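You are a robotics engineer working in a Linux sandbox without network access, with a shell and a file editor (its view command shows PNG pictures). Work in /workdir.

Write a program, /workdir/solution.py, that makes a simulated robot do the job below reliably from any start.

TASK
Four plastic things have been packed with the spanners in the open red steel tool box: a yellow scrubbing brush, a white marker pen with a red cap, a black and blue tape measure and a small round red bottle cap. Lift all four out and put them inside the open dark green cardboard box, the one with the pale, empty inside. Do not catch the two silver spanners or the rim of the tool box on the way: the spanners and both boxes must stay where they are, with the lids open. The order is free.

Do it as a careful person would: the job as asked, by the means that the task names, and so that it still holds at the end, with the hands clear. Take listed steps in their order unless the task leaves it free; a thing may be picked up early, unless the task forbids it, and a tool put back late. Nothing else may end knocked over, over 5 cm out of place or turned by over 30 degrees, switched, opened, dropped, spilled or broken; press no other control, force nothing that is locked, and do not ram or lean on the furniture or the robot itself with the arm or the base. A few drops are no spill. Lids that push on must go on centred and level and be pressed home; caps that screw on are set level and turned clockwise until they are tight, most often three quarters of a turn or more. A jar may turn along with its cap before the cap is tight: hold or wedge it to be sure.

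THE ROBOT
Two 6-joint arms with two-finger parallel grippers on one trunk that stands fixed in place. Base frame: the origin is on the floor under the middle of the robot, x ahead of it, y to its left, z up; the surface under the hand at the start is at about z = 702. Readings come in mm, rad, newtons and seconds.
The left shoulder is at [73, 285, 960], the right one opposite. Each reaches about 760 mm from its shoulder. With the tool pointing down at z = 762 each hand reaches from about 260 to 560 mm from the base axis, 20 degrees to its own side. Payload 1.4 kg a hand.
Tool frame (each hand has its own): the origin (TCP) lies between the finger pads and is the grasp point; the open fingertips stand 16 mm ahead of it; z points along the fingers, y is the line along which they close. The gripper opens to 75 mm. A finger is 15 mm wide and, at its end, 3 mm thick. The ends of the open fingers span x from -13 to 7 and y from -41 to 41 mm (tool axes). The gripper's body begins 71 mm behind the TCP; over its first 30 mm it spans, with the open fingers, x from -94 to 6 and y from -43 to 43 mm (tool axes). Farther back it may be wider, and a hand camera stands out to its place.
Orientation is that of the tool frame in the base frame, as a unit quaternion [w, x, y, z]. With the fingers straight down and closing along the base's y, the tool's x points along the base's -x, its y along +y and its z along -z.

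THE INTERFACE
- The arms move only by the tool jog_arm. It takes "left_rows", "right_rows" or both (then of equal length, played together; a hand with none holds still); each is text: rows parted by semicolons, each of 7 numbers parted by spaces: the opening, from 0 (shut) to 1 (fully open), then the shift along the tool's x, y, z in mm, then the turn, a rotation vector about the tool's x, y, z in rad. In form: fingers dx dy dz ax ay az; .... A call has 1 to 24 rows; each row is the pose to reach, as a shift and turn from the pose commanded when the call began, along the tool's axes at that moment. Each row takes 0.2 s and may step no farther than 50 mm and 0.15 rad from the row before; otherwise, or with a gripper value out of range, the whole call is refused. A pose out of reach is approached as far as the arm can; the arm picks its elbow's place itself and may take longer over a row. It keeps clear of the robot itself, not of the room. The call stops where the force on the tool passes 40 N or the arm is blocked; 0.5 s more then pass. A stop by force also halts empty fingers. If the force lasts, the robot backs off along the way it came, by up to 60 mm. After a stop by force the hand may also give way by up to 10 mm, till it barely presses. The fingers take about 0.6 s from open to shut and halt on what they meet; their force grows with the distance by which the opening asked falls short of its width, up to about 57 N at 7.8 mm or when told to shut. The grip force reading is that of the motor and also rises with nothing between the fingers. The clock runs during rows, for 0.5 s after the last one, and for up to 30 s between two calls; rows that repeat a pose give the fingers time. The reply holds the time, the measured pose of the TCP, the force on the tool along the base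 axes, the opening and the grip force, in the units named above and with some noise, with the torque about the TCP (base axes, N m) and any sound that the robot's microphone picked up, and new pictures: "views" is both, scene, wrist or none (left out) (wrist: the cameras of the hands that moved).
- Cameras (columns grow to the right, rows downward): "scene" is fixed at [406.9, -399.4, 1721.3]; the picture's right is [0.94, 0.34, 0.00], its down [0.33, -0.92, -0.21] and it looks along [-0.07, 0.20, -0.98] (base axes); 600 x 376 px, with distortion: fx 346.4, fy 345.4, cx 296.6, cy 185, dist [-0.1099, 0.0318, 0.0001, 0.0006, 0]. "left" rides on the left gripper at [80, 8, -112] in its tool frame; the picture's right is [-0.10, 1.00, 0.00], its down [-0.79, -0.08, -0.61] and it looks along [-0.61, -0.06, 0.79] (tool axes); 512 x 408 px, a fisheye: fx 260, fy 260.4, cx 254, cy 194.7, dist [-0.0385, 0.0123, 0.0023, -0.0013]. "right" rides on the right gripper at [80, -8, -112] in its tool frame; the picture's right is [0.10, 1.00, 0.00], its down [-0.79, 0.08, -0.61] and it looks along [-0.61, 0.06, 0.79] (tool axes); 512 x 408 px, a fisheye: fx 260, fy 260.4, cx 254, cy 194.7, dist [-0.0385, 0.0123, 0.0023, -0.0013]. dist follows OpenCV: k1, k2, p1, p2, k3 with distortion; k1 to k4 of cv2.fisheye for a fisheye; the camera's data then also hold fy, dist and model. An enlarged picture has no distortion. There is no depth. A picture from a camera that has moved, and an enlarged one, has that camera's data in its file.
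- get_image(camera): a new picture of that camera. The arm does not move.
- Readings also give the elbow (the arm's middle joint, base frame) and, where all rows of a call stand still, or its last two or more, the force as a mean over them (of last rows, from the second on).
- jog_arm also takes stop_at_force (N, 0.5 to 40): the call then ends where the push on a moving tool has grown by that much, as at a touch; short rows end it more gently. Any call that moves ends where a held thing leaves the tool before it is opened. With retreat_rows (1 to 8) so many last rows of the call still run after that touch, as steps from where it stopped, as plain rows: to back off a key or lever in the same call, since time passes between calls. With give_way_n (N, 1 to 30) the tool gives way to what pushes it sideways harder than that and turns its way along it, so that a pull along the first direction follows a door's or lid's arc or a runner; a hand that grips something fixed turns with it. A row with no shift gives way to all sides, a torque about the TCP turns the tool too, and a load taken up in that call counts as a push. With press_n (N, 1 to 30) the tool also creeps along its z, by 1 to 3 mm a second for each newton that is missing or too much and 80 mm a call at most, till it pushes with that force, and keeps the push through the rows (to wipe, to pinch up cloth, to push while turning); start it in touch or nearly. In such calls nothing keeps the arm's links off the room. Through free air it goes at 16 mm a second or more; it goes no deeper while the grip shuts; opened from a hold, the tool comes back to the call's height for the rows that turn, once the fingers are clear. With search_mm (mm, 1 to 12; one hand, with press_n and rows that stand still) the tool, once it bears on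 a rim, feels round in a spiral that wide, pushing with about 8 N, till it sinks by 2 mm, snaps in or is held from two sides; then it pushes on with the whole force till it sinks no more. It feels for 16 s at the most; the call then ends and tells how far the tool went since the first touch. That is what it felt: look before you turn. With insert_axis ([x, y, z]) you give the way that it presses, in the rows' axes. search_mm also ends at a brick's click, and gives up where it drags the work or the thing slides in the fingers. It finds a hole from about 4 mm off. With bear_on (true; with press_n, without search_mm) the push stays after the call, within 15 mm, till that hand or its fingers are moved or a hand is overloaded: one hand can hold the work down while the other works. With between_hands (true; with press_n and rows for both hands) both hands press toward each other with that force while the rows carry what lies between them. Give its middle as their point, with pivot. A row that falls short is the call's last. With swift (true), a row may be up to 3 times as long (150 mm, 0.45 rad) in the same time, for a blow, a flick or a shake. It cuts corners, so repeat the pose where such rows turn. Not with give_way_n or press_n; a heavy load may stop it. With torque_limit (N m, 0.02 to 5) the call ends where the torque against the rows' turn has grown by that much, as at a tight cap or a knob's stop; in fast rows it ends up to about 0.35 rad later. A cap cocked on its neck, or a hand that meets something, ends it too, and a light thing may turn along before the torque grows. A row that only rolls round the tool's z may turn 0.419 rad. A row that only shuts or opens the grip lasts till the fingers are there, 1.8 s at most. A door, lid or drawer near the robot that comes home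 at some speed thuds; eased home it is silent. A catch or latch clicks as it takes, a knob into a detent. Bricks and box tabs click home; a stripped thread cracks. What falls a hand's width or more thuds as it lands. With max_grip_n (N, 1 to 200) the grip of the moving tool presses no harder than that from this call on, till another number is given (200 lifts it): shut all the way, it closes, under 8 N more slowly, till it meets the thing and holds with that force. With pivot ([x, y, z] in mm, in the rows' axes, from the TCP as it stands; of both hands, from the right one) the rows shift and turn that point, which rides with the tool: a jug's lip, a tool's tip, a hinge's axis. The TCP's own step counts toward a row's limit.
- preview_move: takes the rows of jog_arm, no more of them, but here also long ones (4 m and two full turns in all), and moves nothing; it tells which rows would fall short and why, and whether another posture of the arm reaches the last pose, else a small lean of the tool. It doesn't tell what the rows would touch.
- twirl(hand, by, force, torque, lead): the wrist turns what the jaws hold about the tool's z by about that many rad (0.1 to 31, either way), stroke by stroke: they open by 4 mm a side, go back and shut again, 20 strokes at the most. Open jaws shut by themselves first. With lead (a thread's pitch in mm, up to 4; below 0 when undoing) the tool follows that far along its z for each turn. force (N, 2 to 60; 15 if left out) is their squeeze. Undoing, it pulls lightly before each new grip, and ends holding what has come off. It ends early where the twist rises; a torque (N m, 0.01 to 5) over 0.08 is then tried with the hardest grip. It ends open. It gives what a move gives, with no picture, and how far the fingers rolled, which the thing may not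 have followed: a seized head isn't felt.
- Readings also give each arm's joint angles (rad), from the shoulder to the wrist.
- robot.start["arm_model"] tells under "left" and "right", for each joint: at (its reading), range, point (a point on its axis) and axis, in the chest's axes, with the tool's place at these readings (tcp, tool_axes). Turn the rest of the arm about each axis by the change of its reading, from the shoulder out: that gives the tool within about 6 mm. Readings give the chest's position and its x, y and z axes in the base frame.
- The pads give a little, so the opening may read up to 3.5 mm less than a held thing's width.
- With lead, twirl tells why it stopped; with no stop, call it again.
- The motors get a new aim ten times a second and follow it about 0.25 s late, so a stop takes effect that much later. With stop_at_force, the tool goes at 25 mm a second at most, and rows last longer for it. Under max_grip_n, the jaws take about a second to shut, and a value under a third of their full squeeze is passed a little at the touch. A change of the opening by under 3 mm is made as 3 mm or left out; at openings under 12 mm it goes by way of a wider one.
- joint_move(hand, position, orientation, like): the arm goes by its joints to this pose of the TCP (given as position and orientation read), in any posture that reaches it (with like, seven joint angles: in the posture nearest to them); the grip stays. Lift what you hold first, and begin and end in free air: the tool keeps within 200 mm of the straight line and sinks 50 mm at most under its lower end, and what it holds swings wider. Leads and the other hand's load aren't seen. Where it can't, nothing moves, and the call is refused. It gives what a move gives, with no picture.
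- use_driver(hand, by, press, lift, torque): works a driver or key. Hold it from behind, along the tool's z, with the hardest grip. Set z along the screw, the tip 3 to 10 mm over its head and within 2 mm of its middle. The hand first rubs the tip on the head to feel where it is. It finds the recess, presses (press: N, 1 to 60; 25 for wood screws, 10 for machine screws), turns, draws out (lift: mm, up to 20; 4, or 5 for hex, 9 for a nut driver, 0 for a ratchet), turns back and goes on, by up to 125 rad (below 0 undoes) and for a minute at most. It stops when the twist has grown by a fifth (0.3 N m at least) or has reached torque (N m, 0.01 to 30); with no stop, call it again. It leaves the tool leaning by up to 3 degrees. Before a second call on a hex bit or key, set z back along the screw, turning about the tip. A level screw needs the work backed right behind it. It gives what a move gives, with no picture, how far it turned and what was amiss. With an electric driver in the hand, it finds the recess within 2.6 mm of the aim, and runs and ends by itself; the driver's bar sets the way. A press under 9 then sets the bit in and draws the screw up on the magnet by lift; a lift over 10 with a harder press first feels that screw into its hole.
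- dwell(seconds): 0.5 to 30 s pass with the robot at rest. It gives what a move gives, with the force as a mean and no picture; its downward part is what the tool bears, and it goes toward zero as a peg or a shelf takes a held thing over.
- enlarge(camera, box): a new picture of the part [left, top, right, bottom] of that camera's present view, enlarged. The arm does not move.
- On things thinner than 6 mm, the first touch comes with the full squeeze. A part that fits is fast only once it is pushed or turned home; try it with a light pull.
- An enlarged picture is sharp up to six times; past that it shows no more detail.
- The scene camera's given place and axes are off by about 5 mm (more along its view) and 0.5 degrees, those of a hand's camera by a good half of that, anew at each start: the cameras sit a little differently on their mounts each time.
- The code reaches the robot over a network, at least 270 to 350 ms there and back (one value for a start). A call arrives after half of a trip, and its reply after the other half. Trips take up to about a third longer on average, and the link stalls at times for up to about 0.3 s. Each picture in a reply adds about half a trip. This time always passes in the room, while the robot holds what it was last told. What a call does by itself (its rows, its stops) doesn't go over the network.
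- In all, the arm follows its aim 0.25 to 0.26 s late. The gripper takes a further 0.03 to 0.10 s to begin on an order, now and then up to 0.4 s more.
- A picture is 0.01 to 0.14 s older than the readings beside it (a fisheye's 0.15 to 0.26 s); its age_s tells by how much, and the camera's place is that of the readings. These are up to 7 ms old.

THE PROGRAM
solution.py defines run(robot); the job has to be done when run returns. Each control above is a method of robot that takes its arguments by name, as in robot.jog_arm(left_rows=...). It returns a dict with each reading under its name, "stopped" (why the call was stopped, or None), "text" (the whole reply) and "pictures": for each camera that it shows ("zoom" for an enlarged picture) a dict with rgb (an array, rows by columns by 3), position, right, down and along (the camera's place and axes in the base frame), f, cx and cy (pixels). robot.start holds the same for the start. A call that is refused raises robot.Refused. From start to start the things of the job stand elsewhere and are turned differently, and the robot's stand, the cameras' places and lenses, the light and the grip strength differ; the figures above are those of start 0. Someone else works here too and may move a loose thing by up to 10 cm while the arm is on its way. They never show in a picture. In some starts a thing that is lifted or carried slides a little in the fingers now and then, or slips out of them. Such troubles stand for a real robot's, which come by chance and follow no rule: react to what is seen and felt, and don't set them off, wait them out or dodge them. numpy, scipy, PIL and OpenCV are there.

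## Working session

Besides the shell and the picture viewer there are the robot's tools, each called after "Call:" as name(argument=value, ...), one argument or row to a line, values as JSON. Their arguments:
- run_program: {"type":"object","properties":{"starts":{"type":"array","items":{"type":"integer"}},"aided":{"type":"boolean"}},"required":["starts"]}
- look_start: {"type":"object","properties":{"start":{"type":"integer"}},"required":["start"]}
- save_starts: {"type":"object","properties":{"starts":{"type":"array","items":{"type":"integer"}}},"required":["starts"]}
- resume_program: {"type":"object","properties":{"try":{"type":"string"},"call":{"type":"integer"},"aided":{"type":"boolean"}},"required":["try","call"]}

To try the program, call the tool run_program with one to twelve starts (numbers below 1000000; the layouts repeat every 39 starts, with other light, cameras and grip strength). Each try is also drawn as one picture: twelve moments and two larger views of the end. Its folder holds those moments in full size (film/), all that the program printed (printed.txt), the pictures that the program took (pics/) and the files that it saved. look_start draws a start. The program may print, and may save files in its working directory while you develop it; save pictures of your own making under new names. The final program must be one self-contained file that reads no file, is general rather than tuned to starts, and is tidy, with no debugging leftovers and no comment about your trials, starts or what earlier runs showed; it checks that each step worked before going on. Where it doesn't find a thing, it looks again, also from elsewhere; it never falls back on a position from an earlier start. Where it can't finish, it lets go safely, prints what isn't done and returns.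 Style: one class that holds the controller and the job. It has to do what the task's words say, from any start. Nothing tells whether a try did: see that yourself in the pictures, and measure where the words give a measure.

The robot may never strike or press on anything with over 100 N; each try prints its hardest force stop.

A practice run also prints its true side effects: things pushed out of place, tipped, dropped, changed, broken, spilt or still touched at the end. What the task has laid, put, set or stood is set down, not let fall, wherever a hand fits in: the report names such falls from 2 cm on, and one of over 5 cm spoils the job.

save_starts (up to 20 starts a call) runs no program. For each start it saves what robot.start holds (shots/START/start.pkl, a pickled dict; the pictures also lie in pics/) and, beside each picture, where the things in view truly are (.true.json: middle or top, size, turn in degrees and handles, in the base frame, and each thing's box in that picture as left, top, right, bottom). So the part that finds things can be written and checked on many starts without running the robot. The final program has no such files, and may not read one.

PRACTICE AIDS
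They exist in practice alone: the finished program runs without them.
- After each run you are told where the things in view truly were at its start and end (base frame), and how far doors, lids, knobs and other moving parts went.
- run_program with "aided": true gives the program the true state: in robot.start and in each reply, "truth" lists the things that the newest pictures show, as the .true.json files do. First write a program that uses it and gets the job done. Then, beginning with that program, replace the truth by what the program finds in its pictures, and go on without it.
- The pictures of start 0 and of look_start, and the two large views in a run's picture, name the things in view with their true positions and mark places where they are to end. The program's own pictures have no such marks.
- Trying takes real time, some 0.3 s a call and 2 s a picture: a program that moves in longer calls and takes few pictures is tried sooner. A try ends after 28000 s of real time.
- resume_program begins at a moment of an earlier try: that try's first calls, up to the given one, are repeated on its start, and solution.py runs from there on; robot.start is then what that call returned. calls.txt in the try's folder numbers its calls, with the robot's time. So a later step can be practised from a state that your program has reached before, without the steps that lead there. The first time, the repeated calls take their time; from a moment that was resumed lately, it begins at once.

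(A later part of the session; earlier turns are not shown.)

```bash
cd /workdir && cat src/a_geom.py
```

```text
"""Move the four plastic things from the red tool box into the green cardboard box.

The scene camera maps the bench. Each hand picture is matched against that map, which tells where the hand
truly is. Grasps, places and paths are chosen for the room they leave round the arm, and each step is checked.
Units are mm and rad; poses are 4 x 4 matrices in the base frame.
"""
from itertools import chain, product
from types import SimpleNamespace as Record

import cv2
import numpy as np
from scipy.spatial import ConvexHull
from scipy.spatial.transform import Rotation

cv2.ipp.setUseIPP(False)        # OpenCV's own template matching is far quicker on small pictures

DEG = np.pi / 180
BENCH, FLOOR = 702.0, 705.0     # heights of the bench and of the floor of either box
RANDOM = np.random.default_rng(0)


# ---------------------------------------------------------------------------------------------------- poses

def turn(axis, angle):
    angle = np.asarray(angle, float)
    i, j = (axis + 1) % 3, (axis + 2) % 3
    T = np.zeros(angle.shape + (4, 4))
    T[..., axis, axis] = T[..., 3, 3] = 1
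    T[..., i, i] = T[..., j, j] = np.cos(angle)
    T[..., j, i] = np.sin(angle)
    T[..., i, j] = -T[..., j, i]
    return T


def shift(x=0.0, y=0.0, z=0.0):
    T = np.zeros(np.broadcast(x, y, z).shape + (4, 4)) + np.eye(4)
    T[..., 0, 3], T[..., 1, 3], T[..., 2, 3] = x, y, z
    return T


def planar(x, y, yaw, z=0.0):
    return shift(x, y, z) @ turn(2, yaw)


def inverse(T):
    return np.linalg.inv(T)


def apply(T, points):
    return np.asarray(points)[..., :3] @ T[..., :3, :3].swapaxes(-1, -2) + T[..., None, :3, 3]


def twist_of(T):
    return np.r_[T[:3, 3], Rotation.from_matrix(T[:3, :3]).as_rotvec()]


def pose_of(twist):
    T = shift(*twist[:3])
    T[:3, :3] = cv2.Rodrigues(np.array(twist[3:], float))[0]
    return T


def yaw_of(T):
    return np.arctan2(T[..., 1, 0], T[..., 0, 0])


def shift_between(A, B):
    return np.linalg.norm((A - B)[:3, 3])


def grid(*axes):
    return np.array(list(product(*axes)), float).T


# ------------------------------------------------------------------------------------------------- the arms

HANDS = ('right', 'left')
SIDE = {'right': 1, 'left': -1}
LIMITS = np.array([[-2.4, 2.4], [-1.3, 2.0], [0.5, 3.0], [-1.53, 1.53], [0.4, 2.74], [-2.05, 2.05]])
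LEVER = np.array([450.0, 450.0, 350.0, 250.0, 200.0, 130.0])    # how far the hand sweeps per rad of each joint
STIFFNESS = np.array([80.0, 80.0, 80.0, 10.0, 10.0, 10.0])      # N m per rad
STRAIGHT = np.arctan2(60, 245)      # the elbow's angle at full stretch; past it the arm would fold the other way
PARKED = np.array([-1.2, -0.35, 1.75, 1.35, np.pi / 2, 0.0])
DOWN = turn(1, np.pi)
FLANGE = turn(1, np.pi / 2) @ shift(44, 0, 166.3)
FULL_OPENING = 75.0
TIP = 16.0


def other_than(hand):
    return HANDS[hand == 'right']


def link_poses(hand, q):
    """Poses of upper arm, forearm, the two wrist links and the tool."""
    s, q = SIDE[hand], np.moveaxis(np.asarray(q, float), -1, 0)
    upper = shift(60, -300 * s, 960) @ turn(2, s * q[0]) @ shift(20) @ turn(1, q[1])
    fore = upper @ shift(z=264) @ turn(1, q[2] - np.pi / 2)
    wrist = fore @ shift(245, 0, 60) @ turn(1, q[3])
    knuckle = wrist @ shift(74) @ turn(2, s * (np.pi / 2 - q[4]))
    return upper, fore, wrist, knuckle, knuckle @ turn(0, s * q[5]) @ FLANGE


def tool_pose(hand, q):
    return link_poses(hand, q)[-1]


def joints_for(hand, T, least_bend=0.0):
    """Elbow-up joint angles for tool poses; a pose beyond reach is approached until the elbow has the least bend."""
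    s = SIDE[hand]
    W = shift(-60, 300 * s, -960) @ T @ inverse(FLANGE)
    azimuth = np.arctan2(W[..., 1, 3], W[..., 0, 3])
    W = turn(2, -azimuth) @ W
    pitch = np.arctan2(-W[..., 2, 0], W[..., 0, 0])
    out, up = W[..., 0, 3] - 20 - 74 * np.cos(pitch), W[..., 2, 3] + 74 * np.sin(pitch)
    a, b = 264.0, np.hypot(245, 60)
    bend = np.arccos(np.clip((out ** 2 + up ** 2 - a * a - b * b) / (2 * a * b), -1, np.cos(least_bend)))
    shoulder = np.arctan2(out, up) - np.arctan2(b * np.sin(bend), a + b * np.cos(bend))
    elbow = bend + STRAIGHT
    return np.stack([s * azimuth, shoulder, elbow, pitch - shoulder - elbow + np.pi / 2,
                     np.pi / 2 - s * np.arcsin(np.clip(W[..., 1, 0], -1, 1)),
                     s * np.arctan2(-W[..., 1, 2], W[..., 1, 1])], -1)


def sag(hand, q):
    """How far one newton that hangs at the tool pulls each joint off its aim."""
    heights = tool_pose(hand, q + np.vstack([np.zeros(6), 1e-3 * np.eye(6)]))[:, 2, 3]
    return (heights[1:] - heights[0]) / STIFFNESS


def resample(path, step):
    """The same path through joint space, in even steps."""
    path = np.asarray(path, float)
    length = np.r_[0, np.cumsum(np.linalg.norm(np.diff(path, axis=0) * LEVER, axis=1))]
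    at = np.linspace(0, length[-1], int(length[-1] / step) + 2)
    return np.stack([np.interp(at, length, column) for column in path.T], 1)


def beads(radius, *corners, gap=12.0):
    """Balls (x, y, z, radius) strung along a line through the corners."""
    corners = np.array(corners, float)
    points = [corners[:1]] + [np.linspace(a, b, int(np.linalg.norm(b - a) / gap + 1.9))[1:]
                              for a, b in zip(corners[:-1], corners[1:])]
    points = np.vstack(points)
    return np.c_[points, np.full(len(points), radius)]


def hand_balls(hand, opening):
    """Fingertips, rest of the fingers, gripper body and camera as balls in the tool frame."""
    def both(*strings):
        balls = np.vstack(strings) + [0, opening / 2, 0, 0]
        return np.vstack([balls, balls * [1, -1, 1, 1]])
    tips = both(beads(1.5, (4.5, 8, -12), (4.5, 1.5, 14.5), (-4, 1.5, 14.5), (-26, 3, -12), gap=7),
                beads(1.5, (4.5, 1.5, 4), (4.5, 1.5, -8)))
    fingers = both(beads(3, (3, 9, -21), (3, 23, -52), (-91, 23, -53), (-62, 8, -41), (-35, 3, -21)),
                   beads(3, (3, 23, -63), (-91, 23, -63), gap=16), beads(3, (-20, 7, -20), (-22, 17, -42)),
                   beads(3, (3, 3, -22), (3, 3, -52)), beads(3, (-91, 3, -53), (-91, 12, -53)))
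    rail = [(1, -38), (1, 38), (-89, 38), (-89, -38), (1, -38)]
    body = np.vstack([beads(5, *[(x, y, z) for x, y in rail], gap=16) for z in (-68, -81)]
                     + [beads(29, (-44, 0, -95), (-44, 0, -170), gap=15), beads(14, (-83, 0, -86), (-83, 0, -98))])
    y = -8 * SIDE[hand]
    return [tips, fingers, body, np.vstack([beads(7, (-12, 0, -122), (70, y, -122)), [[88, y, -122, 19]]])]


LINK_BALLS = [beads(44, (0, 0, 60), (0, 0, 264), gap=35),
              np.vstack([beads(37, (10, 0, 55), (215, 0, 60), gap=25), [[0, 0, 0, 52]]]),
              np.array([[0, 0, 0, 44], [22, 0, 18, 42], [42, 0, 42, 36]], float),
              np.array([[0, 0, 10, 33], [0, 0, 28, 35], [0, 0, 46, 37]], float)]


# --------------------------------------------------------------------------------------- room between things

FAR = 60.0      # gaps wider than this are all alike


def solid(T, low, high, pad=0.0, tag='', round_=False):
    """A block (or upright cylinder) that spans low to high in the frame T, thickened by pad."""
    low, high = np.array(low, float), np.array(high, float)
    return Record(frame=inverse(T @ shift(*(low + high) / 2)), half=(high - low) / 2, pad=pad, tag=tag, round=round_)


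def gaps(groups, solids):
    """Gap of each group of balls, given as (poses, balls), to each solid: an array of poses x groups x solids."""
    frames = np.array([s.frame for s in solids], np.float32)
    half = np.array([s.half for s in solids], np.float32)
    pad = np.array([s.pad for s in solids], np.float32)
    round_ = np.array([s.round for s in solids])
    result = np.full((len(groups[0][0]), len(groups), len(solids)), FAR, np.float32)
    for g, (poses, balls) in enumerate(groups):
        poses, balls = poses.astype(np.float32), balls.astype(np.float32)
        middle = np.append((balls[:, :3].min(0) + balls[:, :3].max(0)) / 2, np.float32(1))
        span = (np.linalg.norm(balls[:, :3] - middle[:3], axis=1) + balls[:, 3]).max()
        rough = ((poses @ middle) @ frames[:, :3].reshape(-1, 4).T).reshape(len(poses), -1, 3)
        rough = np.maximum(np.abs(rough) - half, 0)
        near = np.argwhere(np.einsum('psi,psi->ps', rough, rough) < (span + pad + FAR) ** 2)
        columns = np.vstack([balls[:, :3].T, np.ones(len(balls), np.float32)])
        for p, s in (near[i:i + 1500].T for i in range(0, len(near), 1500)):
            d = np.abs((frames[s, :3] @ poses[p]).reshape(-1, 4) @ columns).reshape(len(p), 3, -1)
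            discs = round_[s]
            if discs.any():
                d[discs, 0], d[discs, 1] = np.hypot(d[discs, 0], d[discs, 1]), 0
            d -= half[s][:, :, None]
            inside = np.minimum(d.max(1), 0)
            np.maximum(d, 0, out=d)
            distance = np.sqrt(np.einsum('pik,pik->pk', d, d)) + inside - balls[:, 3]
            result[p, g, s] = np.minimum(distance.min(1) - pad[s], FAR)
    return result


def risk(gap, scale=15.0):
    """Cost of a gap: about 1 at the given scale, rising fast below it."""
    floor = scale / 4
    return (scale / np.maximum(gap, floor)) ** 2 - (scale / FAR) ** 2 + 4 * np.maximum(floor - gap, 0)


# ---------------------------------------------------------------------------------- shapes of boxes and things

STEEL_HALF, STEEL_RIM = (192.5, 121.5), 778.0
STEEL_LID = shift(0, 124, STEEL_RIM) @ turn(0, -100 * DEG)      # the lid lies along -y of this frame
CARD_HALF, CARD_RIM = (111.0, 76.0), 773.0
CARD_LID = shift(0, 76, 775) @ turn(0, -150 * DEG)


def walls(T, half, low, high, thick, tag, middle=0.0):
    x, y = half
    T = T @ shift(y=middle)
    return [solid(T, (*a, low), (*b, high), tag=tag) for a, b in (
        ((-x, -y), (thick[0] - x, y)), ((x - thick[0], -y), (x, y)),
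        ((-x, -y), (x, thick[1] - y)), ((-x, y - thick[1]), (x, y)))]


def steel_solids(T):
    lid = T @ STEEL_LID
    return (walls(T, STEEL_HALF, BENCH, STEEL_RIM, (4, 4), 'steel')
            + walls(lid, (194, 124), 0, 26, (5, 5), 'steel', -123)
            + [solid(lid, (-194, -247, 22), (194, 1, 27), tag='steel'),
               solid(lid, (-75, -140, 27), (75, -105, 65), tag='steel')]
            + [solid(lid, (x - 22, -257, 0), (x + 22, -247, 24), tag='steel') for x in (-140, 140)]
            + [solid(T, (x - 16, -135, 740), (x + 16, -122, 795), tag='steel') for x in (-140, 140)])


def card_solids(T):
    lid = T @ CARD_LID
    ears = [lid @ shift(s * 111, -153) @ turn(2, s * 15 * DEG) @ shift(s * 23) for s in (-1, 1)]
    return (walls(T, CARD_HALF, BENCH, CARD_RIM, (5, 2), 'card')
            + [solid(lid, (-112, -154, -1), (112, 0, 2), tag='card lid'),
               solid(lid, (-112, -155, -66), (112, -152, 0), tag='card lid')]
            + [solid(ear, (-23, -3, -62), (23, 3, -8), tag='card lid') for ear in ears])


TRUNK = [solid(shift(), (-60, -415, 825), (172, 415, 893), tag='trunk'),
         solid(shift(), (-35, -35, 893), (35, 35, 1700), tag='trunk', round_=True)]


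def arm_solids(hand, q):
    upper, fore, _, _, tool = link_poses(hand, q)
    return [solid(upper, (0, 0, 0), (0, 0, 264), 50), solid(fore, (0, 0, 50), (265, 0, 50), 50),
            solid(tool, (-85, -50, -250), (0, 50, 0), 20), solid(tool, (0, 0, -122), (90, 0, -122), 25)]


def hand_solids(tool, opening):
    """What the hand hides from its own camera."""
    solids = [solid(tool, (-94, -66, -200), (7, 66, -58))]
    for side, (z0, z1, back, thick) in product((-1, 1), (
            (4, 16, -14, 5), (-8, 4, -23, 8), (-20, -8, -34, 12), (-32, -20, -50, 16), (-45, -32, -70, 21),
            (-60, -45, -94, 27))):
        y = sorted((side * (opening / 2 - 1), side * (opening / 2 + thick)))
        solids.append(solid(tool, (back, y[0], z0), (7, y[1], z1)))
    return solids


def loop(a, b, count=16):
    angle = np.arange(count) * 2 * np.pi / count
    return np.c_[a * np.cos(angle), b * np.sin(angle)]


def prism(outline, axis, *levels):
    """The outline repeated at these levels along the axis."""
    return np.vstack([np.insert(np.asarray(outline, float), axis, level, 1) for level in levels])


def rim(*corners):
    return beads(0, *[(x, y, 0) for x, y in corners + corners[:1]], gap=15)[:-1, :2]


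def hold(point, axis, width, rolls=(0,), cost=0.0, skews=(0,), flat=True):
    """Where the pads go, along which line they close, and by how much the tool may be rolled or skewed off it."""
    return Record(point=np.array([point], float), axis=np.array(axis, float), width=width, rolls=rolls, cost=cost,
                  skews=skews, flat=flat)


def spanner(length, head):
    x = length / 2 - head / 2
    return Record(parts=[(1, prism(rim((-x, -5), (x, -5), (x, 5), (-x, 5)), 2, 2, 5)),
                         (0.4, prism(loop(head * 0.35, head * 0.35, 8) - [x + head * 0.15, 0], 2, 0, 7)),
                         (0.6, prism(loop(head / 2, head / 2, 8) + [x, 0], 2, 0, 7))],
                  clues=('white',), rests=[shift()], blocks=[(0,), (1,), (2,)])


BRUSH_BLOCK = rim((-81, -17), (-75, -23), (45, -31.5), (58, -26), (78, -8), (81.5, 0), (78, 8), (58, 26), (45, 31.5),
                  (-75, 23), (-81, 17))
BRUSH_UNDERSIDE = prism([(-76, -21), (-76, 21), (62, 29), (62, -29)], 2, 23)
TAPE_SIDE = rim((-35, 0), (35, 0), (36, 30), (31, 48), (24, 61), (13, 65), (0, 66), (-13, 64), (-24, 56), (-32, 44),
                (-36, 28))
TAPE_CLIP = np.array([(-11, 15, 16), (-11, 15, 62), (11, 15, 62), (11, 15, 16)], float)
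LYING = [turn(0, 90 * DEG), turn(0, -90 * DEG)]

# parts: convex pieces, each with a tone for each clue; blocks: which parts share a collision block;
# rests: ways to lie still; force: the squeeze; leans: by how much the hand may lean sideways as it lets go;
# leeway: the gap credited to the thing as it is set down, as it slips past what it brushes
SHAPES = {
    'tape measure': Record(
        clues=('dark',), parts=[(1, prism(TAPE_SIDE, 1, -15, 15)), (0, TAPE_CLIP), (0, TAPE_CLIP * [-1, -1, 1])],
        blocks=[(0,)], rests=[shift()] + LYING, force=45, weight=1.5, leans=(), leeway=4,
        holds=[hold((x, 0, 45), (0, 1, 0), 32, (-8, 0, 8), abs(x) / 25, (-24, -12, 0, 12, 24)) for x in (-13, 0, 13)]
        + [hold((0, 0, 33), (0, 0, 1), 66, cost=1), hold((-1, 0, 34), (1, 0, 0), 68, (-8, 0, 8), 9)]),
    'marker pen': Record(
        clues=('white', 'red'),
        parts=[((1, 0), prism(loop(8.4, 8.4, 8), 0, *np.linspace(-60, 18, 6))),
               ((0, 1), prism(loop(9.2, 9.2, 8), 0, *np.linspace(20, 67.5, 4))),
               ((0, 1), prism(loop(7.5, 7.5, 8), 0, -67.5, -61))],
        blocks=[(0, 1, 2)], rests=[shift()], force=30, weight=0.2, leans=(-26, -13, 13, 26), leeway=3,
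        holds=[hold((x, 0, 0), (0, 1, 0), 16.5, (-12, -6, 0, 6, 12), abs(x) / 30, (-12, 0, 12), False)
               for x in (-45, -25, -3, 35)]),
    'bottle cap': Record(
        clues=('red',), parts=[(1, prism(loop(20, 20), 2, -11, 11))],
        blocks=[(0,)], rests=[shift(), LYING[0]], force=18, weight=0.1, leans=(-20, -10, 10, 20), leeway=5,
        holds=[hold((0, 0, 0), (np.cos(a), np.sin(a), 0), 40, (-8, 0, 8)) for a in np.arange(12) * 15 * DEG]
        + [hold((0, 0, 0), (0, 0, 1), 22)]),
    'brush': Record(
        clues=('yellow',),
        parts=[(0, prism(BRUSH_BLOCK * 0.9, 2, 0, 12)), (1, prism(BRUSH_BLOCK, 2, 24, 37)),
               (1, np.vstack([prism(loop(13, 9.5, 8) + [0, 74], 0, *np.linspace(-52, 33, 5)),
                                     prism(loop(9, 12, 6) - [62, 0], 2, 66), prism(loop(9, 12, 6) + [46, 0], 2, 62)])),
               (1, prism(loop(9, 12, 6) - [63, 0], 2, 38, 66)),
               (1, prism(loop(9, 12, 6) + [50, 0], 2, 38, 62)), (0, BRUSH_UNDERSIDE)],
        blocks=[(0, 1), (2,), (3,), (4,)], rests=[shift(), turn(0, 112 * DEG), turn(0, -112 * DEG)],
        force=50, weight=1.0, leans=(), leeway=1,
        holds=[hold((3, 0, 73), (0, 1, 0), 26, (-45, -33, -22, -11, 0, 11, 22, 33, 45), 0, (-10, 0, 10), False),
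               hold((0, 0, 74), (0, 0, 1), 20, (-30, -15, 0, 15, 30), 1, flat=False)]
        + [hold((-3, y, 19), (0, 0, 1), 37, (-24, -12, 0, 12, 24), 1, flat=False) for y in (-18, 18)]),
    'long spanner': spanner(174, 30),
    'short spanner': spanner(141, 23),
    'bottle': Record(
        clues=('ruddy', 'dark'),
        parts=[((0.5, 0), prism(loop(36, 36), 2, 0, 100)),
               ((1, 0), np.vstack([prism(loop(36, 36), 2, 100, 135), prism(loop(18, 18), 2, 172)])),
               ((0, 2), prism(loop(19, 19), 2, 174, 194))], blocks=[(0, 1, 2)]),
}
TO_MOVE = ('marker pen', 'tape measure', 'bottle cap', 'brush')     # the tall brush would bar the way if it came sooner
SPANNERS = ('long spanner', 'short spanner')
TO_FIND = ('brush', 'tape measure', 'marker pen', 'bottle cap') + SPANNERS
ROUND = ('bottle cap', 'bottle')


def corners_of(name):
    return np.vstack([points for _, points in SHAPES[name].parts])


def balls_of(name, T):
    points = apply(T, corners_of(name))
    return np.c_[points, np.ones(len(points))]


def filling_of(name):
    """Balls on and inside the thing, so that it can't straddle another unnoticed."""
    points = np.vstack([part + np.array(inward) * (part.mean(0) - part) for _, part in SHAPES[name].parts
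                        for inward in (0, (0, 1, 0), (0.5, 0, 0.5), (0.2, 0.5, 0))])
    points = np.unique(points.round(), axis=0)
    return np.c_[points, np.ones(len(points))]


def thing_solids(name, T, tag=None):
    shape = SHAPES[name]
    clouds = [np.vstack([shape.parts[i][1] for i in block]) for block in shape.blocks]
    return [solid(T, c.min(0), c.max(0), tag=tag or name, round_=name in ROUND) for c in clouds]


def level_of(name, T):
    return apply(T, corners_of(name))[..., 2].min(-1)


def set_down(name, T, level):
    """The poses T, raised or lowered until the thing rests on that level."""
    return shift(z=level - level_of(name, T)) @ T


def attitude_of(T):
    """The way a thing lies, apart from its place and heading."""
    return inverse(planar(*T[:2, 3], yaw_of(T), T[2, 3])) @ T
```

```bash
cd /workdir && cat src/b_see.py
```

```text
# ------------------------------------------------------------------------------------------------- pictures

DAYLIGHT = np.array([0.03, 0, -0.06])       # the tint of bench and floor for which the clues are laid out


def balance_of(picture):
    """Gains that take a camera's colour cast off, told from the greyish surfaces that fill most of its picture."""
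    rgb = np.float32(picture['rgb'][::3, ::3]).reshape(-1, 3)
    rgb = rgb[(rgb.min(1) > 30) & (rgb.max(1) < 250)]
    tints, usual = np.log(rgb / rgb[:, 1:2]), np.zeros(3)
    for reach in (0.45, 0.15):
        usual = np.median(np.vstack([usual, tints[np.abs(tints - usual).max(1) < reach]]), axis=0)
    return np.float32(np.exp(DAYLIGHT - usual))


def view_of(picture, balance=1):
    pose = shift(*picture['position'])
    pose[:3, :3] = Rotation.from_matrix(np.transpose([picture[k] for k in ('right', 'down', 'along')])).as_matrix()
    return Record(rgb=np.float32(picture['rgb']) * balance, pose=pose, lens=picture)


def pixels(view, points):
    """Where the points show in the picture; those that the lens can't see come out far off it."""
    x, y, z = np.moveaxis((points - view.pose[:3, 3]) @ view.pose[:3, :3], -1, 0)
    lens, k = view.lens, view.lens.get('dist')
    radius = np.hypot(x, y) + 1e-9
    angle = np.arctan2(radius, z)
    if lens.get('model') == 'fisheye':
        scale = angle * np.polyval([*k[::-1], 1], angle ** 2) / radius
        u, v = x * scale, y * scale
    else:
        u, v = x / np.maximum(z, 1), y / np.maximum(z, 1)
        if k is not None:
            r2 = u * u + v * v
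            scale = np.polyval([k[4], k[1], k[0], 1], r2) + 2 * k[2] * v + 2 * k[3] * u
            u, v = u * scale + k[3] * r2, v * scale + k[2] * r2
    uv = np.stack([lens['cx'] + lens['f'] * u, lens['cy'] + lens.get('fy', lens['f']) * v], -1)
    return np.where(angle[..., None] < 1.03, uv, -99).astype(np.float32)


def framed(view, uv, margin=2):
    return ((uv > margin) & (uv < np.array(view.lens['rgb'].shape[1::-1]) - 1 - margin)).all(-1)


def lookup(image, uv):
    return cv2.remap(image, np.asarray(uv, np.float32), None, cv2.INTER_LINEAR)


def blur(image, sigma):
    return cv2.GaussianBlur(image, (0, 0), sigma)


def hidden(eye, points, solids, margin=0.0):
    """Which of the points lie behind or in a solid, seen from the eye."""
    rays = (points - eye).reshape(-1, 3).T.astype(np.float32)
    result = np.zeros(rays.shape[1], bool)
    for s in solids:
        start, half = apply(s.frame, [eye]).T.astype(np.float32), np.float32(s.half + s.pad + margin)[:, None]
        if (np.abs(start) < half).all():
            continue
        rate = 1 / (s.frame[:3, :3].astype(np.float32) @ rays + 1e-6)
        a, b = (-half - start) * rate, (half - start) * rate
        result |= np.maximum(np.minimum(a, b).max(0), 0) < np.minimum(np.maximum(a, b).min(0), 1)
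    return result.reshape(points.shape[:-1])


def in_sight(view, points, solids):
    return framed(view, pixels(view, points)) & ~hidden(view.pose[:3, 3], points, solids)


def climb(score, guesses, spread, rounds=12, count=96):
    """Random search from the guesses with shrinking steps: the best parameters and their score."""
    guesses = np.atleast_2d(np.array(guesses, float))
    values = score(guesses)
    for i in range(rounds):
        best = np.argsort(-values)[:max(12 - i, 3)]
        trials = guesses[np.resize(best, count)] + RANDOM.normal(size=(count, len(spread))) * spread * 0.75 ** i
        guesses, values = np.vstack([guesses[best], trials]), np.r_[values[best], score(trials)]
    return guesses[values.argmax()], values.max()


def sheet_of(view, frame, half, step, blockers=(), pale=False):
    """The picture as it falls on the plane z = 0 of the frame, and which of it is in plain sight.
    pale: the ground there is bench or cardboard rather than red paint."""
    x, y = np.meshgrid(np.arange(-half[0], half[0], step), np.arange(-half[1], half[1], step))
    points = apply(frame, np.stack([x, y, 0 * x], -1))
    eye, uv = view.pose[:3, 3], pixels(view, points)
    shrink = step * view.lens['f'] / np.linalg.norm(eye - frame[:3, 3])
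    seen = framed(view, uv) & (lookup(view.rgb, uv).max(-1) > 3)
    covered = np.float32(hidden(eye, points[::2, ::2], blockers, 1.5))
    seen &= cv2.resize(covered, x.shape[::-1]) < 0.3
    return Record(rgb=lookup(blur(view.rgb, max(0.4 * shrink, 0.5)), uv), seen=np.float32(seen), points=points,
                  frame=frame, half=np.array(half), step=step, eye=apply(inverse(frame), [eye])[0], clues={},
                  pale=pale, light=np.log(np.percentile(view.rgb[::4, ::4, 0], 90) + 4))


def onto(sheet, poses, points):
    """Where the points of a model fall on the sheet, as columns and rows."""
    p = apply(inverse(sheet.frame) @ poses, points) - sheet.eye
    return (sheet.eye[:2] + p[..., :2] * sheet.eye[2] / np.maximum(-p[..., 2:], 12) + sheet.half) / sheet.step


# ----------------------------------------------------------------------- clues: what each pixel looks like

def local_mean(sheet, image, reach):
    return blur(image * sheet.seen, reach / sheet.step) / (blur(sheet.seen, reach / sheet.step) + 1e-4)


def clue(sheet, kind):
    """From -1 to 1 for each pixel of the sheet: does it look like this kind of surface? 0 where it is hidden."""
    def usual(image, percent):
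        return np.percentile(image[sheet.seen >= sheet.seen.max()][::7], percent)

    if kind not in sheet.clues:
        r, g, b = np.moveaxis(np.log(sheet.rgb + 4), -1, 0)
        if kind == 'ruddy' or kind == 'red' and sheet.pale:
            value = (r - g - 0.27) * 6
        elif kind == 'relief':
            value = (g - local_mean(sheet, g, 2.5 * sheet.step + 2)) * 8
        elif kind == 'crease':
            value = (blur(g, 0.6) - blur(g, 1.6)) * 25
        elif kind == 'plain':
            grain = np.abs(g - local_mean(sheet, g, 1.2 * sheet.step))
            value = np.minimum(1 - local_mean(sheet, np.minimum(grain / (usual(grain, 50) + 1e-4), 3), 4),
                               np.minimum((0.3 - np.abs(r - b)) * 8, (g - usual(g, 50) + 0.8) * 3))
        elif kind == 'yellow':
            value = (g - b - 0.6 * (r - g) - 0.3) * 6
        elif kind == 'white':
            value = np.minimum(np.minimum(0.36 - r + g, 0.4 - g + b) * 6, (g - usual(r, 50) + 0.4) * 5)
            if sheet.pale:
                warmth = blur(r - b, 1)
                value = np.minimum(value, 15 * (usual(warmth, 40) - warmth) + 3 * (g - local_mean(sheet, g, 15)) - 0.6)
        elif kind == 'dark':
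            gloom = usual(r, 70) - r
            if sheet.pale:      # shadows there are warmer than black plastic
                gloom = sheet.light - r - 0.52 - 4 * np.clip(r - b - usual(r - b, 40), -0.07, 0.1)
            value = np.minimum((0.38 - r + g + 0.8 * (b - g) + 0.45 * np.clip(gloom - 0.7, 0, 1)) * 6, (gloom - 0.35) * 5)
            value = np.maximum(value, (b - r - 0.15) * 5)
        else:       # red plastic is a cooler and brighter red than the paint of the tool box
            tint, pink = 0.6 * (r - g) + b - g, 0.12 * (r - g) + b - g
            glow = np.clip(r - local_mean(sheet, r, 30), -0.3, 0.6)
            value = 18 * (tint - max(usual(tint, 80), 0.2)) - 1.7 + 2.2 * glow + 9 * np.maximum(glow - 0.25, 0)
            highlight = np.minimum(30 * (pink - usual(pink, 75) - 0.045), 10 * glow - 1)
            value = np.minimum(np.maximum(value, highlight), (r - g - 0.27) * 6)
        sheet.clues[kind] = np.float32(np.clip(value, -1, 1)) * sheet.seen
    return sheet.clues[kind]


# -------------------------------------------------------------------------------- fitting models to a sheet

def paint(shape, spots, corner, size):
    """The model's tones on a canvas. A part with four corners is a face that shows from one side only."""
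    canvas = np.zeros((size[1], size[0], len(shape.clues)), np.float32)
    spots, first = np.int32((spots - corner) * 16), 0
    for tone, points in shape.parts:
        spot, first = spots[first:first + len(points)], first + len(points)
        if len(spot) > 4 or cv2.contourArea(spot, True) > 0:
            cv2.fillConvexPoly(canvas, cv2.convexHull(spot), tone, shift=4)
    return canvas


def scorer(sheet, shape):
    """A function that tells for each pose how well the model's tones agree with the clues (in square mm)."""
    clues = np.dstack([clue(sheet, kind) for kind in shape.clues])
    corners, size = np.vstack([points for _, points in shape.parts]), np.array(sheet.seen.shape[::-1])

    def score(poses):
        spots = onto(sheet, poses, corners)
        low, high = np.clip(spots.min(1), 0, size - 1).astype(int), np.clip(spots.max(1) + 2, 1, size).astype(int)
        return sheet.step ** 2 * np.array([np.vdot(paint(shape, s, a, b - a), clues[a[1]:b[1], a[0]:b[0]])
                                           for s, a, b in zip(spots, low, high)])
    return score


def search(sheet, shape, rest, yaw_step, cell, reach):
    """Poses (x, y, yaw in the sheet's frame) worth trying for the model, which stands at rest in that frame."""
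    clues = np.dstack([clue(sheet, kind) for kind in shape.clues])
    corners = np.vstack([points for _, points in shape.parts])
    n, pad = int(cell / sheet.step / 2), int(reach / sheet.step)
    padded = np.pad(clues, ((pad, pad + 2 * n), (pad, pad + 2 * n), (0, 0)))
    found = []
    for row, column in product(*[range(n, size + n - 1, 2 * n) for size in sheet.seen.shape]):
        window = padded[row - n:row + n + 2 * pad, column - n:column + n + 2 * pad]
        if (window > 0).sum() < 10:
            continue
        middle = np.array([column, row])
        for yaw in np.arange(0, 360, yaw_step) * DEG:
            T = sheet.frame @ planar(*(middle * sheet.step - sheet.half), yaw) @ rest
            spots = onto(sheet, T, corners)
            low = np.clip(spots.min(0) - middle, -pad, pad - 2).astype(int) + pad
            high = np.clip(spots.max(0) - middle + 2, 1 - pad, pad).astype(int) + pad
            canvas = paint(shape, spots, middle - pad + low, high - low)
            part = window[low[1]:high[1] + 2 * n, low[0]:high[0] + 2 * n]
            _, value, _, at = cv2.minMaxLoc(cv2.matchTemplate(part, canvas, cv2.TM_CCORR))
            found.append((value, *((middle - n + at) * sheet.step - sheet.half), yaw))
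    return np.array(sorted(found, reverse=True)[:600]).reshape(-1, 4)[:, 1:]


def slide(sheet, shape, T, spread, guesses=((0, 0, 0),), rest=np.eye(4), rounds=10):
    """The best fitting pose that a level shift and turn of T gives, and its score."""
    score = scorer(sheet, shape)
    size = np.abs(np.vstack([points for _, points in shape.parts])[:, :2]).max()
    level = planar(*T[:2, 3], yaw_of(sheet.frame), T[2, 3])

    def poses(p):
        return level @ planar(*p.T) @ inverse(level) @ T @ rest

    best, value = climb(lambda p: score(poses(p)), guesses, spread * np.array([1, 1, 1.3 / size]), rounds, 48)
    return poses(best), value


def face(T, tone, back, x, y):
    """A flat face that looks along the z of T, and its other side."""
    corners = apply(T, [(x[0], y[0], 0), (x[1], y[0], 0), (x[1], y[1], 0), (x[0], y[1], 0)])
    return [(tone, corners)] + ([(back, corners[::-1])] if back else [])


def block(T, low, high):
    return apply(T, grid(*zip(low, high)).T)


def judge(sheet, shape, T):
    """Which share of the model is in sight, and how well its worst clue and all its clues agree there (-1 to 1)."""
    spots = onto(sheet, T, np.vstack([points for _, points in shape.parts]))
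    low = np.clip(spots.min(0), -1000, 1000)
    whole = np.abs(paint(shape, spots, low, np.clip(spots.max(0) - low + 2, 1, 1000).astype(int))).sum((0, 1))
    canvas = paint(shape, spots, 0, sheet.seen.shape[::-1])
    shown = (np.abs(canvas) * sheet.seen[..., None]).sum((0, 1))
    agreed = np.array([np.vdot(canvas[..., i], clue(sheet, kind)) for i, kind in enumerate(shape.clues)])
    return shown.sum() / (whole.sum() + 1), (agreed / (shown + 1)).min(), agreed.sum() / (shown.sum() + 1)


def coarser(sheet, factor, kinds):
    def shrink(a):
        return cv2.resize(a, None, fx=1 / factor, fy=1 / factor, interpolation=cv2.INTER_AREA)
    return Record(**{**vars(sheet), 'step': sheet.step * factor, 'seen': shrink(sheet.seen),
                     'half': sheet.half - sheet.step * (factor - 1) / 2,
                     'clues': {kind: shrink(clue(sheet, kind)) for kind in kinds}})


def best_fit(sheet, name, rest):
    """The pose at which the thing, lying as at rest, fits the sheet best, and its score."""
    shape, upright = SHAPES[name], name in ROUND and rest[2, 2] > 0.9
    rough = coarser(sheet, max(int(3.5 / sheet.step), 1), shape.clues)
    rest = shift(z=-sheet.frame[2, 3]) @ rest
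    guesses = search(rough, shape, rest, 360 if upright else 15, max(sheet.eye[2] / 4, 70), 150)[:40]
    return slide(sheet, shape, slide(sheet, shape, sheet.frame, 3, guesses, rest)[0], 2) if len(guesses) else (None, 0)


def hunt(sheet, name, level, odds):
    """Where the thing lies on that level; None if it doesn't show. odds: how likely it is to have toppled."""
    shape, found = SHAPES[name], [(0, 0, None)]
    length, *others = np.ptp(corners_of(name), axis=0)
    around = shift(*np.array([[0.5, -0.5, 0, 0], [0, 0, 0.6, -0.6]]) * [[length], [max(others)]])
    for i, rest in enumerate(shape.rests):
        T, value = best_fit(sheet, name, set_down(name, rest, level))
        if value > 0:
            shown, worst, agreed = judge(sheet, shape, T)
            plan = planar(*T[:2, 3], yaw_of(T))
            beside = scorer(sheet, shape)(plan @ around @ inverse(plan) @ T)
            if worst > 0.3 and shown * agreed > 0.33 and beside.max() < 0.7 * value:
                found.append((value * (odds if i else 1), i, T))
    return max(found)[2]


def recheck(view, name, T, blockers, pale):
    """The thing's pose T as the view bears it out or puts it right, and how well they agree (1 if it is hidden)."""
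    shape, corners = SHAPES[name], apply(T, corners_of(name))
    middle = (corners.min(0) + corners.max(0)) / 2
    sheet = sheet_of(view, shift(*middle), np.ptp(corners[:, :2], axis=0) / 2 + 60, 1.0, blockers, pale)
    shown, _, before = judge(sheet, shape, T)
    if shown < 0.45 or sheet.eye[2] < 30:
        return T, 1.0
    fitted = slide(sheet, shape, T, 3)[0]
    agreed = judge(sheet, shape, fitted)[2]
    DEBUG('recheck', name, shown, before, agreed, (fitted - T)[:2, 3])
    return fitted if agreed > max(before + 0.12, 0.45) else T, max(agreed, before)


def shell(half, rim, thick, inner, floor, outer):
    """An open box as seen from above: its inner walls, its floor and those outer walls that face the eye."""
    (x, y), (dx, dy) = half, thick
    return (face(shift(z=rim), inner, None, (-x, x), (-y, y))
            + face(shift(z=FLOOR), floor, None, (dx - x, x - dx), (dy - y, y - dy))
            + [part for i, (a, b) in enumerate(((x, y), (y, x)) * 2) for part in
               face(turn(2, i * np.pi / 2) @ shift(y=-b) @ turn(0, np.pi / 2), outer, None, (-a, a), (BENCH, rim))])


def strip(tone, T, low, high):
    return [(tone, block(T, low, high))]


# ------------------------------------------------------------------------------- matching a view to the map

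def matches(old, new, size, reach):
    """Points of the ground on the old sheet, and where the same pattern lies on the new one."""
    def pattern(sheet):
        red = np.log(sheet.rgb[..., 0] + 10)
        return np.clip(local_mean(sheet, red, 0.7 * sheet.step) - local_mean(sheet, red, 4 * sheet.step),
                       -0.15, 0.15) * sheet.seen
    a, b = pattern(old), np.pad(pattern(new), reach)
    usable = cv2.blur(old.seen * new.seen, (2 * size + 1,) * 2, borderType=cv2.BORDER_CONSTANT) > 0.6
    usable[:size] = usable[-size:] = usable[:, :size] = usable[:, -size:] = False
    places, pairs = np.argwhere(usable[::5, ::5]) * 5, []
    for y, x in places[RANDOM.permutation(len(places))[:500]]:
        fit = cv2.matchTemplate(b[y - size:y + size + 2 * reach + 1, x - size:x + size + 2 * reach + 1],
                                a[y - size:y + size + 1, x - size:x + size + 1], cv2.TM_CCOEFF_NORMED)
        _, top, _, (i, j) = cv2.minMaxLoc(fit)
        if top > 0.5 and 0 < i < 2 * reach and 0 < j < 2 * reach:
            before, after = fit[[j, j - 1], [i - 1, i]], fit[[j, j + 1], [i + 1, i]]
            offset = np.array([i, j]) - reach + 0.5 * (after - before) / (2 * top - after - before + 1e-6)
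            pairs.append((old.points[y, x], old.points[y, x] + old.frame[:3, :2] @ offset * old.step))
    return np.array(pairs).reshape(-1, 2, 3).transpose(1, 0, 2)


# ---------------------------------------------------------------------------------------------- fitting edges

def edges(*lines, gap=5.0):
    """Points along the lines, each paired with a point a little farther on."""
    strings = [beads(0, *line, gap=gap)[:, :3] for line in lines]
    return np.stack([np.vstack([s[:-1] for s in strings]), np.vstack([s[1:] for s in strings])])


def oblong(x, y, z):
    return [(-x, -y, z), (x, -y, z), (x, y, z), (-x, y, z), (-x, -y, z)]


def trace(view, model, T, blockers, spread):
    """The pose near T at which the model's edges lie on edges of the picture, and the share that does.
    spread: how far to look along x, y, z and in turn (as a shift at the model's rim)."""
    model = model[:, in_sight(view, apply(T, model.mean(0) * [0.96, 0.96, 1]), blockers)]
    if model.shape[1] < 12:
        return T, 0.0
    shade = blur(np.log(view.rgb + 12), 0.8)
    gy, gx = np.gradient(shade, axis=(0, 1))
    tensor = np.dstack([(a * b).mean(-1) for a, b in ((gx, gx), (gx, gy), (gy, gy))])
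    scale = view.lens['f'] / np.linalg.norm(apply(T, model[0]) - view.pose[:3, 3], axis=1).mean()
    spread = np.array(spread) / [1, 1, 1, np.abs(model[..., :2]).max()]
    x, y = np.moveaxis(np.diff(pixels(view, apply(T, model.swapaxes(0, 1))), axis=1)[:, 0], -1, 0)
    across = np.stack([y * y, -2 * x * y, x * x], -1) / (x * x + y * y + 1e-6)[:, None]

    def poses(p):
        return T @ planar(p[..., 0], p[..., 1], p[..., 3], p[..., 2])

    def strength(p):
        energy = lookup(smooth, pixels(view, apply(poses(p), model.mean(0))))
        crossing = (energy * across).sum(-1)
        lead = np.sqrt(np.maximum(crossing, 0)) - np.sqrt(np.maximum(energy[..., 0] + energy[..., 2] - crossing, 0))
        return lead / (np.abs(lead) + 0.025)

    best = RANDOM.uniform(-1, 1, (400, 4)) * spread
    for width in (0.25, 0.1):
        smooth = blur(tensor, max(width * spread[0] * scale, 1))
        best = climb(lambda p: strength(p).mean(1), best, spread * 1.5 * width, 10)[0]
    return poses(best), (strength(best[None]) > 0.2).mean()


FINGER_LINES = ([(6, 37.5, 16), (6, 40.3, 16), (6, 43.1, 0), (6, 45.5, -12), (6, 53.2, -30), (6, 61.2, -49.5),
                 (6, 61.2, -62.5), (-40, 61.2, -62.5)], [(-37.9, 37.5, -32), (-25.3, 37.5, -12), (-8.6, 37.5, 12)])
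FINGER_EDGES = edges(*[np.array(line) * [1, side, 1] for line in FINGER_LINES for side in (-1, 1)], gap=3)
GREEN = (-1.5, 0, 0)

# Each box: tones to find it by, edges to fit it by, and how coarse and how wide the search for it is
BOXES = {
    'steel': Record(
        half=STEEL_HALF, solids=steel_solids, clues=('ruddy', 'relief'), coarse=4, reach=520,
        parts=(shell(STEEL_HALF, STEEL_RIM, (2, 2), (1, -1), (1, 0), (1, -1))
               + strip((1, -1), STEEL_LID, (-194, -247, 0), (194, -2, 26))
               + strip((-1, 3), shift(), (-185, 122.5, 777), (185, 125.5, 779))),
        edges=edges(oblong(191.5, 120.5, STEEL_RIM), oblong(190, 119, FLOOR + 1), gap=8),
        frame=block(shift(), (-215, -145, BENCH), (215, 145, STEEL_RIM))),
    'card': Record(
        half=CARD_HALF, solids=card_solids, clues=('relief', 'plain', 'crease'), coarse=2, reach=330,
        parts=(shell(CARD_HALF, CARD_RIM, (4, 1.5), (-0.7, 0.1, 0), (0, 0.2, 0), GREEN)
               + [part for low, high in (((-111, -76), (111, -75)), ((-111, 75), (111, 76)),
                                         ((-111, -76), (-109, 76)), ((109, -76), (111, 76)))
                  for part in strip((-0.7, 0, -2), shift(), (*low, CARD_RIM - 1), (*high, CARD_RIM))]
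               + face(CARD_LID @ turn(1, np.pi), (0.7, 0.2, 0), GREEN, (-111, 111), (-153, -1))
               + face(CARD_LID @ shift(y=-153) @ turn(0, np.pi / 2), GREEN, (0, 0, 0), (-145, 145), (-64, 0))),
        edges=edges(oblong(110.5, 75.5, CARD_RIM), oblong(105.5, 73, FLOOR + 1),
                    apply(CARD_LID, [(-111, 0, -1.5), (-111, -153, -1.5), (111, -153, -1.5), (111, 0, -1.5)])),
        frame=block(shift(), (-150, -115, BENCH), (150, 220, CARD_RIM))),
}


def bench_sheet(scene, blockers, level=CARD_RIM):
    """All of the bench that the arms can reach."""
    return sheet_of(scene, shift(560, -80, level), (460, 690), 3.0, blockers)


def box_guesses(box, *sheets):
    """Poses at which the box may stand, the likeliest first. The first sheet places it unless it shows little."""
    frame, found = sheets[0].frame, []
    rest = shift(z=-frame[2, 3])
    guesses = search(coarser(sheets[0], box.coarse, box.clues), box, rest, 8, 230, box.reach)
    while len(guesses) and len(found) < 24:
        near = np.vstack([guesses[0], guesses[0] + RANDOM.normal(size=(200, 3)) * [16, 16, 3 * DEG]])
        poses, votes = zip(*[slide(sheet, box, frame, 5, near, rest, 8) for sheet in sheets])
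        found.append((sum(votes), poses[np.argmax([4 * votes[0], *votes[1:]])]))
        outlines = apply(frame @ planar(*guesses.T) @ rest, box.frame)
        guesses = guesses[np.linalg.norm(outlines - outlines[0], axis=-1).max(-1) > 70]
    for _, T in sorted(found, key=lambda pair: -pair[0])[:8]:
        yield T
```

```bash
cd /workdir && cat src/c_ctrl.py
```

```text
# -------------------------------------------------------------------------------------------------- the job

FRICTION = np.array([3, 10, 4, 4, 5, 6]) / 1000     # how far each joint trails its aim, in rad
ARM_DOUBT = np.r_[np.array([1.5, 1.2, 1.2, 2.5, 2.5, 3]) * DEG, 10, 10, 4]
NUDGE = 4.0         # gap credited to things in the green box, where a nudge does no harm
SLIDE = 10.0        # how far a carried thing may slide down in the fingers unnoticed
HOVER = 7.0         # height over a thing's top from which the fingertips press down to drag it
PRESS = 11.0        # how far below the top they are then aimed; the soft arm makes a few newtons of it
AWKWARD = 17        # the cost of a grasp beyond which it is worth shifting the thing first
RASH = 28           # the cost beyond which a shift is not worth its risk
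CLASH = 100         # the cost of planning one thing where it bars the way for another


class Job:
    """The controller and the job. A step that goes wrong raises RuntimeError, and the job takes stock anew."""

    def __init__(self, robot):
        self.robot, self.reading = robot, robot.start
        self.boxes, self.things, self.berths, self.charts, self.arms = {}, {}, {}, {}, {}
        self.bottles, self.first_scene, self.alarms = [], None, []
        self.tries, self.shifts = dict.fromkeys(TO_MOVE, 0), dict.fromkeys(TO_MOVE, 0)
        self.balance = {camera: balance_of(picture) for camera, picture in robot.start['pictures'].items()}
        for hand in HANDS:
            mount = inverse(self.read_pose(hand)) @ view_of(robot.start['pictures'][hand]).pose
            self.arms[hand] = Record(
                aim=self.read_joints(hand), sense=np.zeros(6), grip=1.0, mount=mount, drift=0.2,
                fitted=False, error=np.zeros(9), doubt=np.diag(ARM_DOUBT ** 2), seen_at=None, held=None)

    # ------------------------------------------------------------------------------------- where the arms are

    def read_pose(self, hand):
        T = shift(*self.reading[hand + '_position'])
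        T[:3, :3] = Rotation.from_quat(np.roll(self.reading[hand + '_orientation'], -1)).as_matrix()
        return T

    def read_joints(self, hand):
        return joints_for(hand, self.read_pose(hand))

    def tool(self, hand, error=None):
        """The tool's true pose: the readings, put right by six joint offsets and a shift."""
        error = self.arms[hand].error if error is None else error
        return shift(*error[6:]) @ tool_pose(hand, self.read_joints(hand) + error[:6])

    def joints(self, hand):
        return joints_for(hand, self.tool(hand))

    def as_read(self, hand, q):
        """What the readings say at these true joint angles."""
        error = self.arms[hand].error
        return joints_for(hand, shift(*-error[6:]) @ tool_pose(hand, q)) - error[:6]

    def opening(self, hand):
        return self.reading[hand + '_opening']

    # ------------------------------------------------------------------------------------------------ moving

    def jog(self, hand, aims, **options):
        """One call that takes the commanded pose through these joint angles."""
        arm, aims = self.arms[hand], joints_for(hand, tool_pose(hand, aims), least_bend=0.25)
        steps = inverse(tool_pose(hand, arm.aim)) @ tool_pose(hand, aims)
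        rows = '; '.join(' '.join(f'{value:.5f}' for value in (arm.grip, *twist_of(T))) for T in steps)
        self.reading = self.robot.jog_arm(**{hand + '_rows': rows}, **options)
        arm.aim = aims[-1]
        if self.reading['stopped']:
            arm.aim, arm.drift = self.read_joints(hand), 1.0
            raise RuntimeError(f'the {hand} arm was stopped: {self.reading["stopped"]}')

    def lead(self, hand, q):
        """How far the aim has to lead these joint angles, against friction and the load's weight."""
        arm = self.arms[hand]
        return FRICTION * arm.sense + (SHAPES[arm.held.name].weight * sag(hand, q) if arm.held else 0)

    def rows_along(self, hand, path, room, speed):
        """Readings to pass through, one for each row: short steps where it is tight, and a rest at the end."""
        path = resample(path, 3)
        stride = speed if room is None else np.clip(0.8 * room(path).min(1), 7, speed)[1:]
        path = self.as_read(hand, path)
        tools = tool_pose(hand, path)
        moves = np.array([twist_of(T) for T in inverse(tools[:-1]) @ tools[1:]])
        sweep = np.max([np.linalg.norm(moves[:, :3], axis=1), np.linalg.norm(moves[:, 3:], axis=1) * 300,
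                        np.abs(np.diff(path, axis=0) * LEVER).max(1) / 2], axis=0)
        clock = np.r_[0, np.cumsum(sweep / stride)]
        ticks = np.linspace(0, clock[-1], int(clock[-1]) + 2)
        ticks = np.r_[ticks[1:-1], ticks[-1] - 0.3 * ticks[1], ticks[-1], ticks[-1]]
        return np.stack([np.interp(ticks, clock, column) for column in path.T], 1)

    def follow(self, hand, path, room=None, speed=40.0, look=False):
        """Move along a path of true joint angles. With look, the last reply holds the hand's picture."""
        arm, before = self.arms[hand], self.read_joints(hand)
        rows = self.rows_along(hand, path, room, speed)
        trim = arm.aim - before - self.lead(hand, before)
        parts = np.array_split(rows, (len(rows) + 23) // 24)
        for part in parts:
            aims, travel = [], 0.0
            for q in part:
                step, before = q - before, q
                travel += np.linalg.norm(step * LEVER)
                arm.sense = np.clip(arm.sense + np.where(np.abs(step) * LEVER > 0.25, step / 0.0015, 0), -1, 1)
                trim = trim * np.exp(-np.linalg.norm(step * LEVER) / 40)
                aims.append(q + self.lead(hand, q) + trim)
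            views = {'views': 'wrist'} if look and part is parts[-1] else {}
            self.jog(hand, self.ease_in(hand, np.array(aims)), **views)
            off = (tool_pose(hand, before) - self.read_pose(hand))[:3, 3]
            if np.linalg.norm(off) > 30:
                raise RuntimeError(f'the {hand} arm is {np.linalg.norm(off):.0f} mm off its path')
            if travel > 80:     # after a stop the commanded pose is known only roughly, and is learnt anew
                arm.aim = arm.aim - arm.drift * (before - self.read_joints(hand))
                arm.drift = max(arm.drift / (1 + arm.drift), 0.05)

    def ease_in(self, hand, aims):
        """Shorten any row that would be too long a step from the one before."""
        before = self.arms[hand].aim
        for aim in aims:
            step = twist_of(inverse(tool_pose(hand, before)) @ tool_pose(hand, aim))
            excess = max(np.linalg.norm(step[:3]) / 47, np.linalg.norm(step[3:]) / 0.14, 1)
            aim[:] = before = before + (aim - before) / excess
        return aims

    def settle(self, hand, q, tolerance):
        """Correct what friction and sag have left, until the fingertips stand at their goal or something is in the way."""
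        before = np.inf
        for _ in range(3):
            miss = np.linalg.norm((self.tool(hand) - tool_pose(hand, q))[:3, 3])
            if miss < tolerance or miss > 0.8 * before:
                break
            before = miss
            self.follow(hand, [self.joints(hand), q], speed=8)

    def relieve(self, hand):
        """Stop pressing on whatever is in the way."""
        self.jog(hand, self.ease_in(hand, np.linspace(self.arms[hand].aim, self.read_joints(hand), 4)[1:]))

    def set_grip(self, hand, opening, **options):
        self.arms[hand].grip = float(np.clip(opening / FULL_OPENING, 0, 1))
        self.jog(hand, self.arms[hand].aim[None], **options)

    def go(self, hand, q, target=None, look=False):
        room = self.room_now(hand, target)
        self.follow(hand, self.path_to(hand, q, room), room, look=look)

    def approach(self, hand, path, place, look, target=None):
        """Follow the path into a place, with stops from which the hand's camera can tell where the hand is.
        At each, look(picture) gives the goal anew. The last stretch is left to the caller."""
        located, room = False, self.room_now(hand, target)
        for distance in (170, 90, 35):
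            path = resample(path, 3)
            steps = np.linalg.norm(np.diff(tool_pose(hand, path)[:, :3, 3], axis=0), axis=1)
            stop, tight = np.searchsorted(np.cumsum(steps), steps.sum() - np.array([distance, 90])) + 1
            if distance > 90 and (stop == 1 or room(path[stop:tight + 1]).min() > 18):
                continue
            stop = next((i for i in range(stop, 5 * located, -3) if self.has_sight(hand, path[i], place)), None)
            if stop is None:
                continue
            self.follow(hand, path[:stop + 1], room, look=True)
            picture, path = self.reading['pictures'][hand], path[stop:]
            if self.locate(hand, picture, place):
                located, goal = True, look(picture)
                room = self.room_now(hand, target)
                path = self.bend(hand, path, goal, room)
            elif not located:
                raise RuntimeError(f'the {hand} hand does not see what it should in front of it')
        return path, room

    def park(self, hand, target=None):
        if np.abs(self.read_joints(hand) - PARKED).max() > 0.25:
            self.go(hand, PARKED, target)
```

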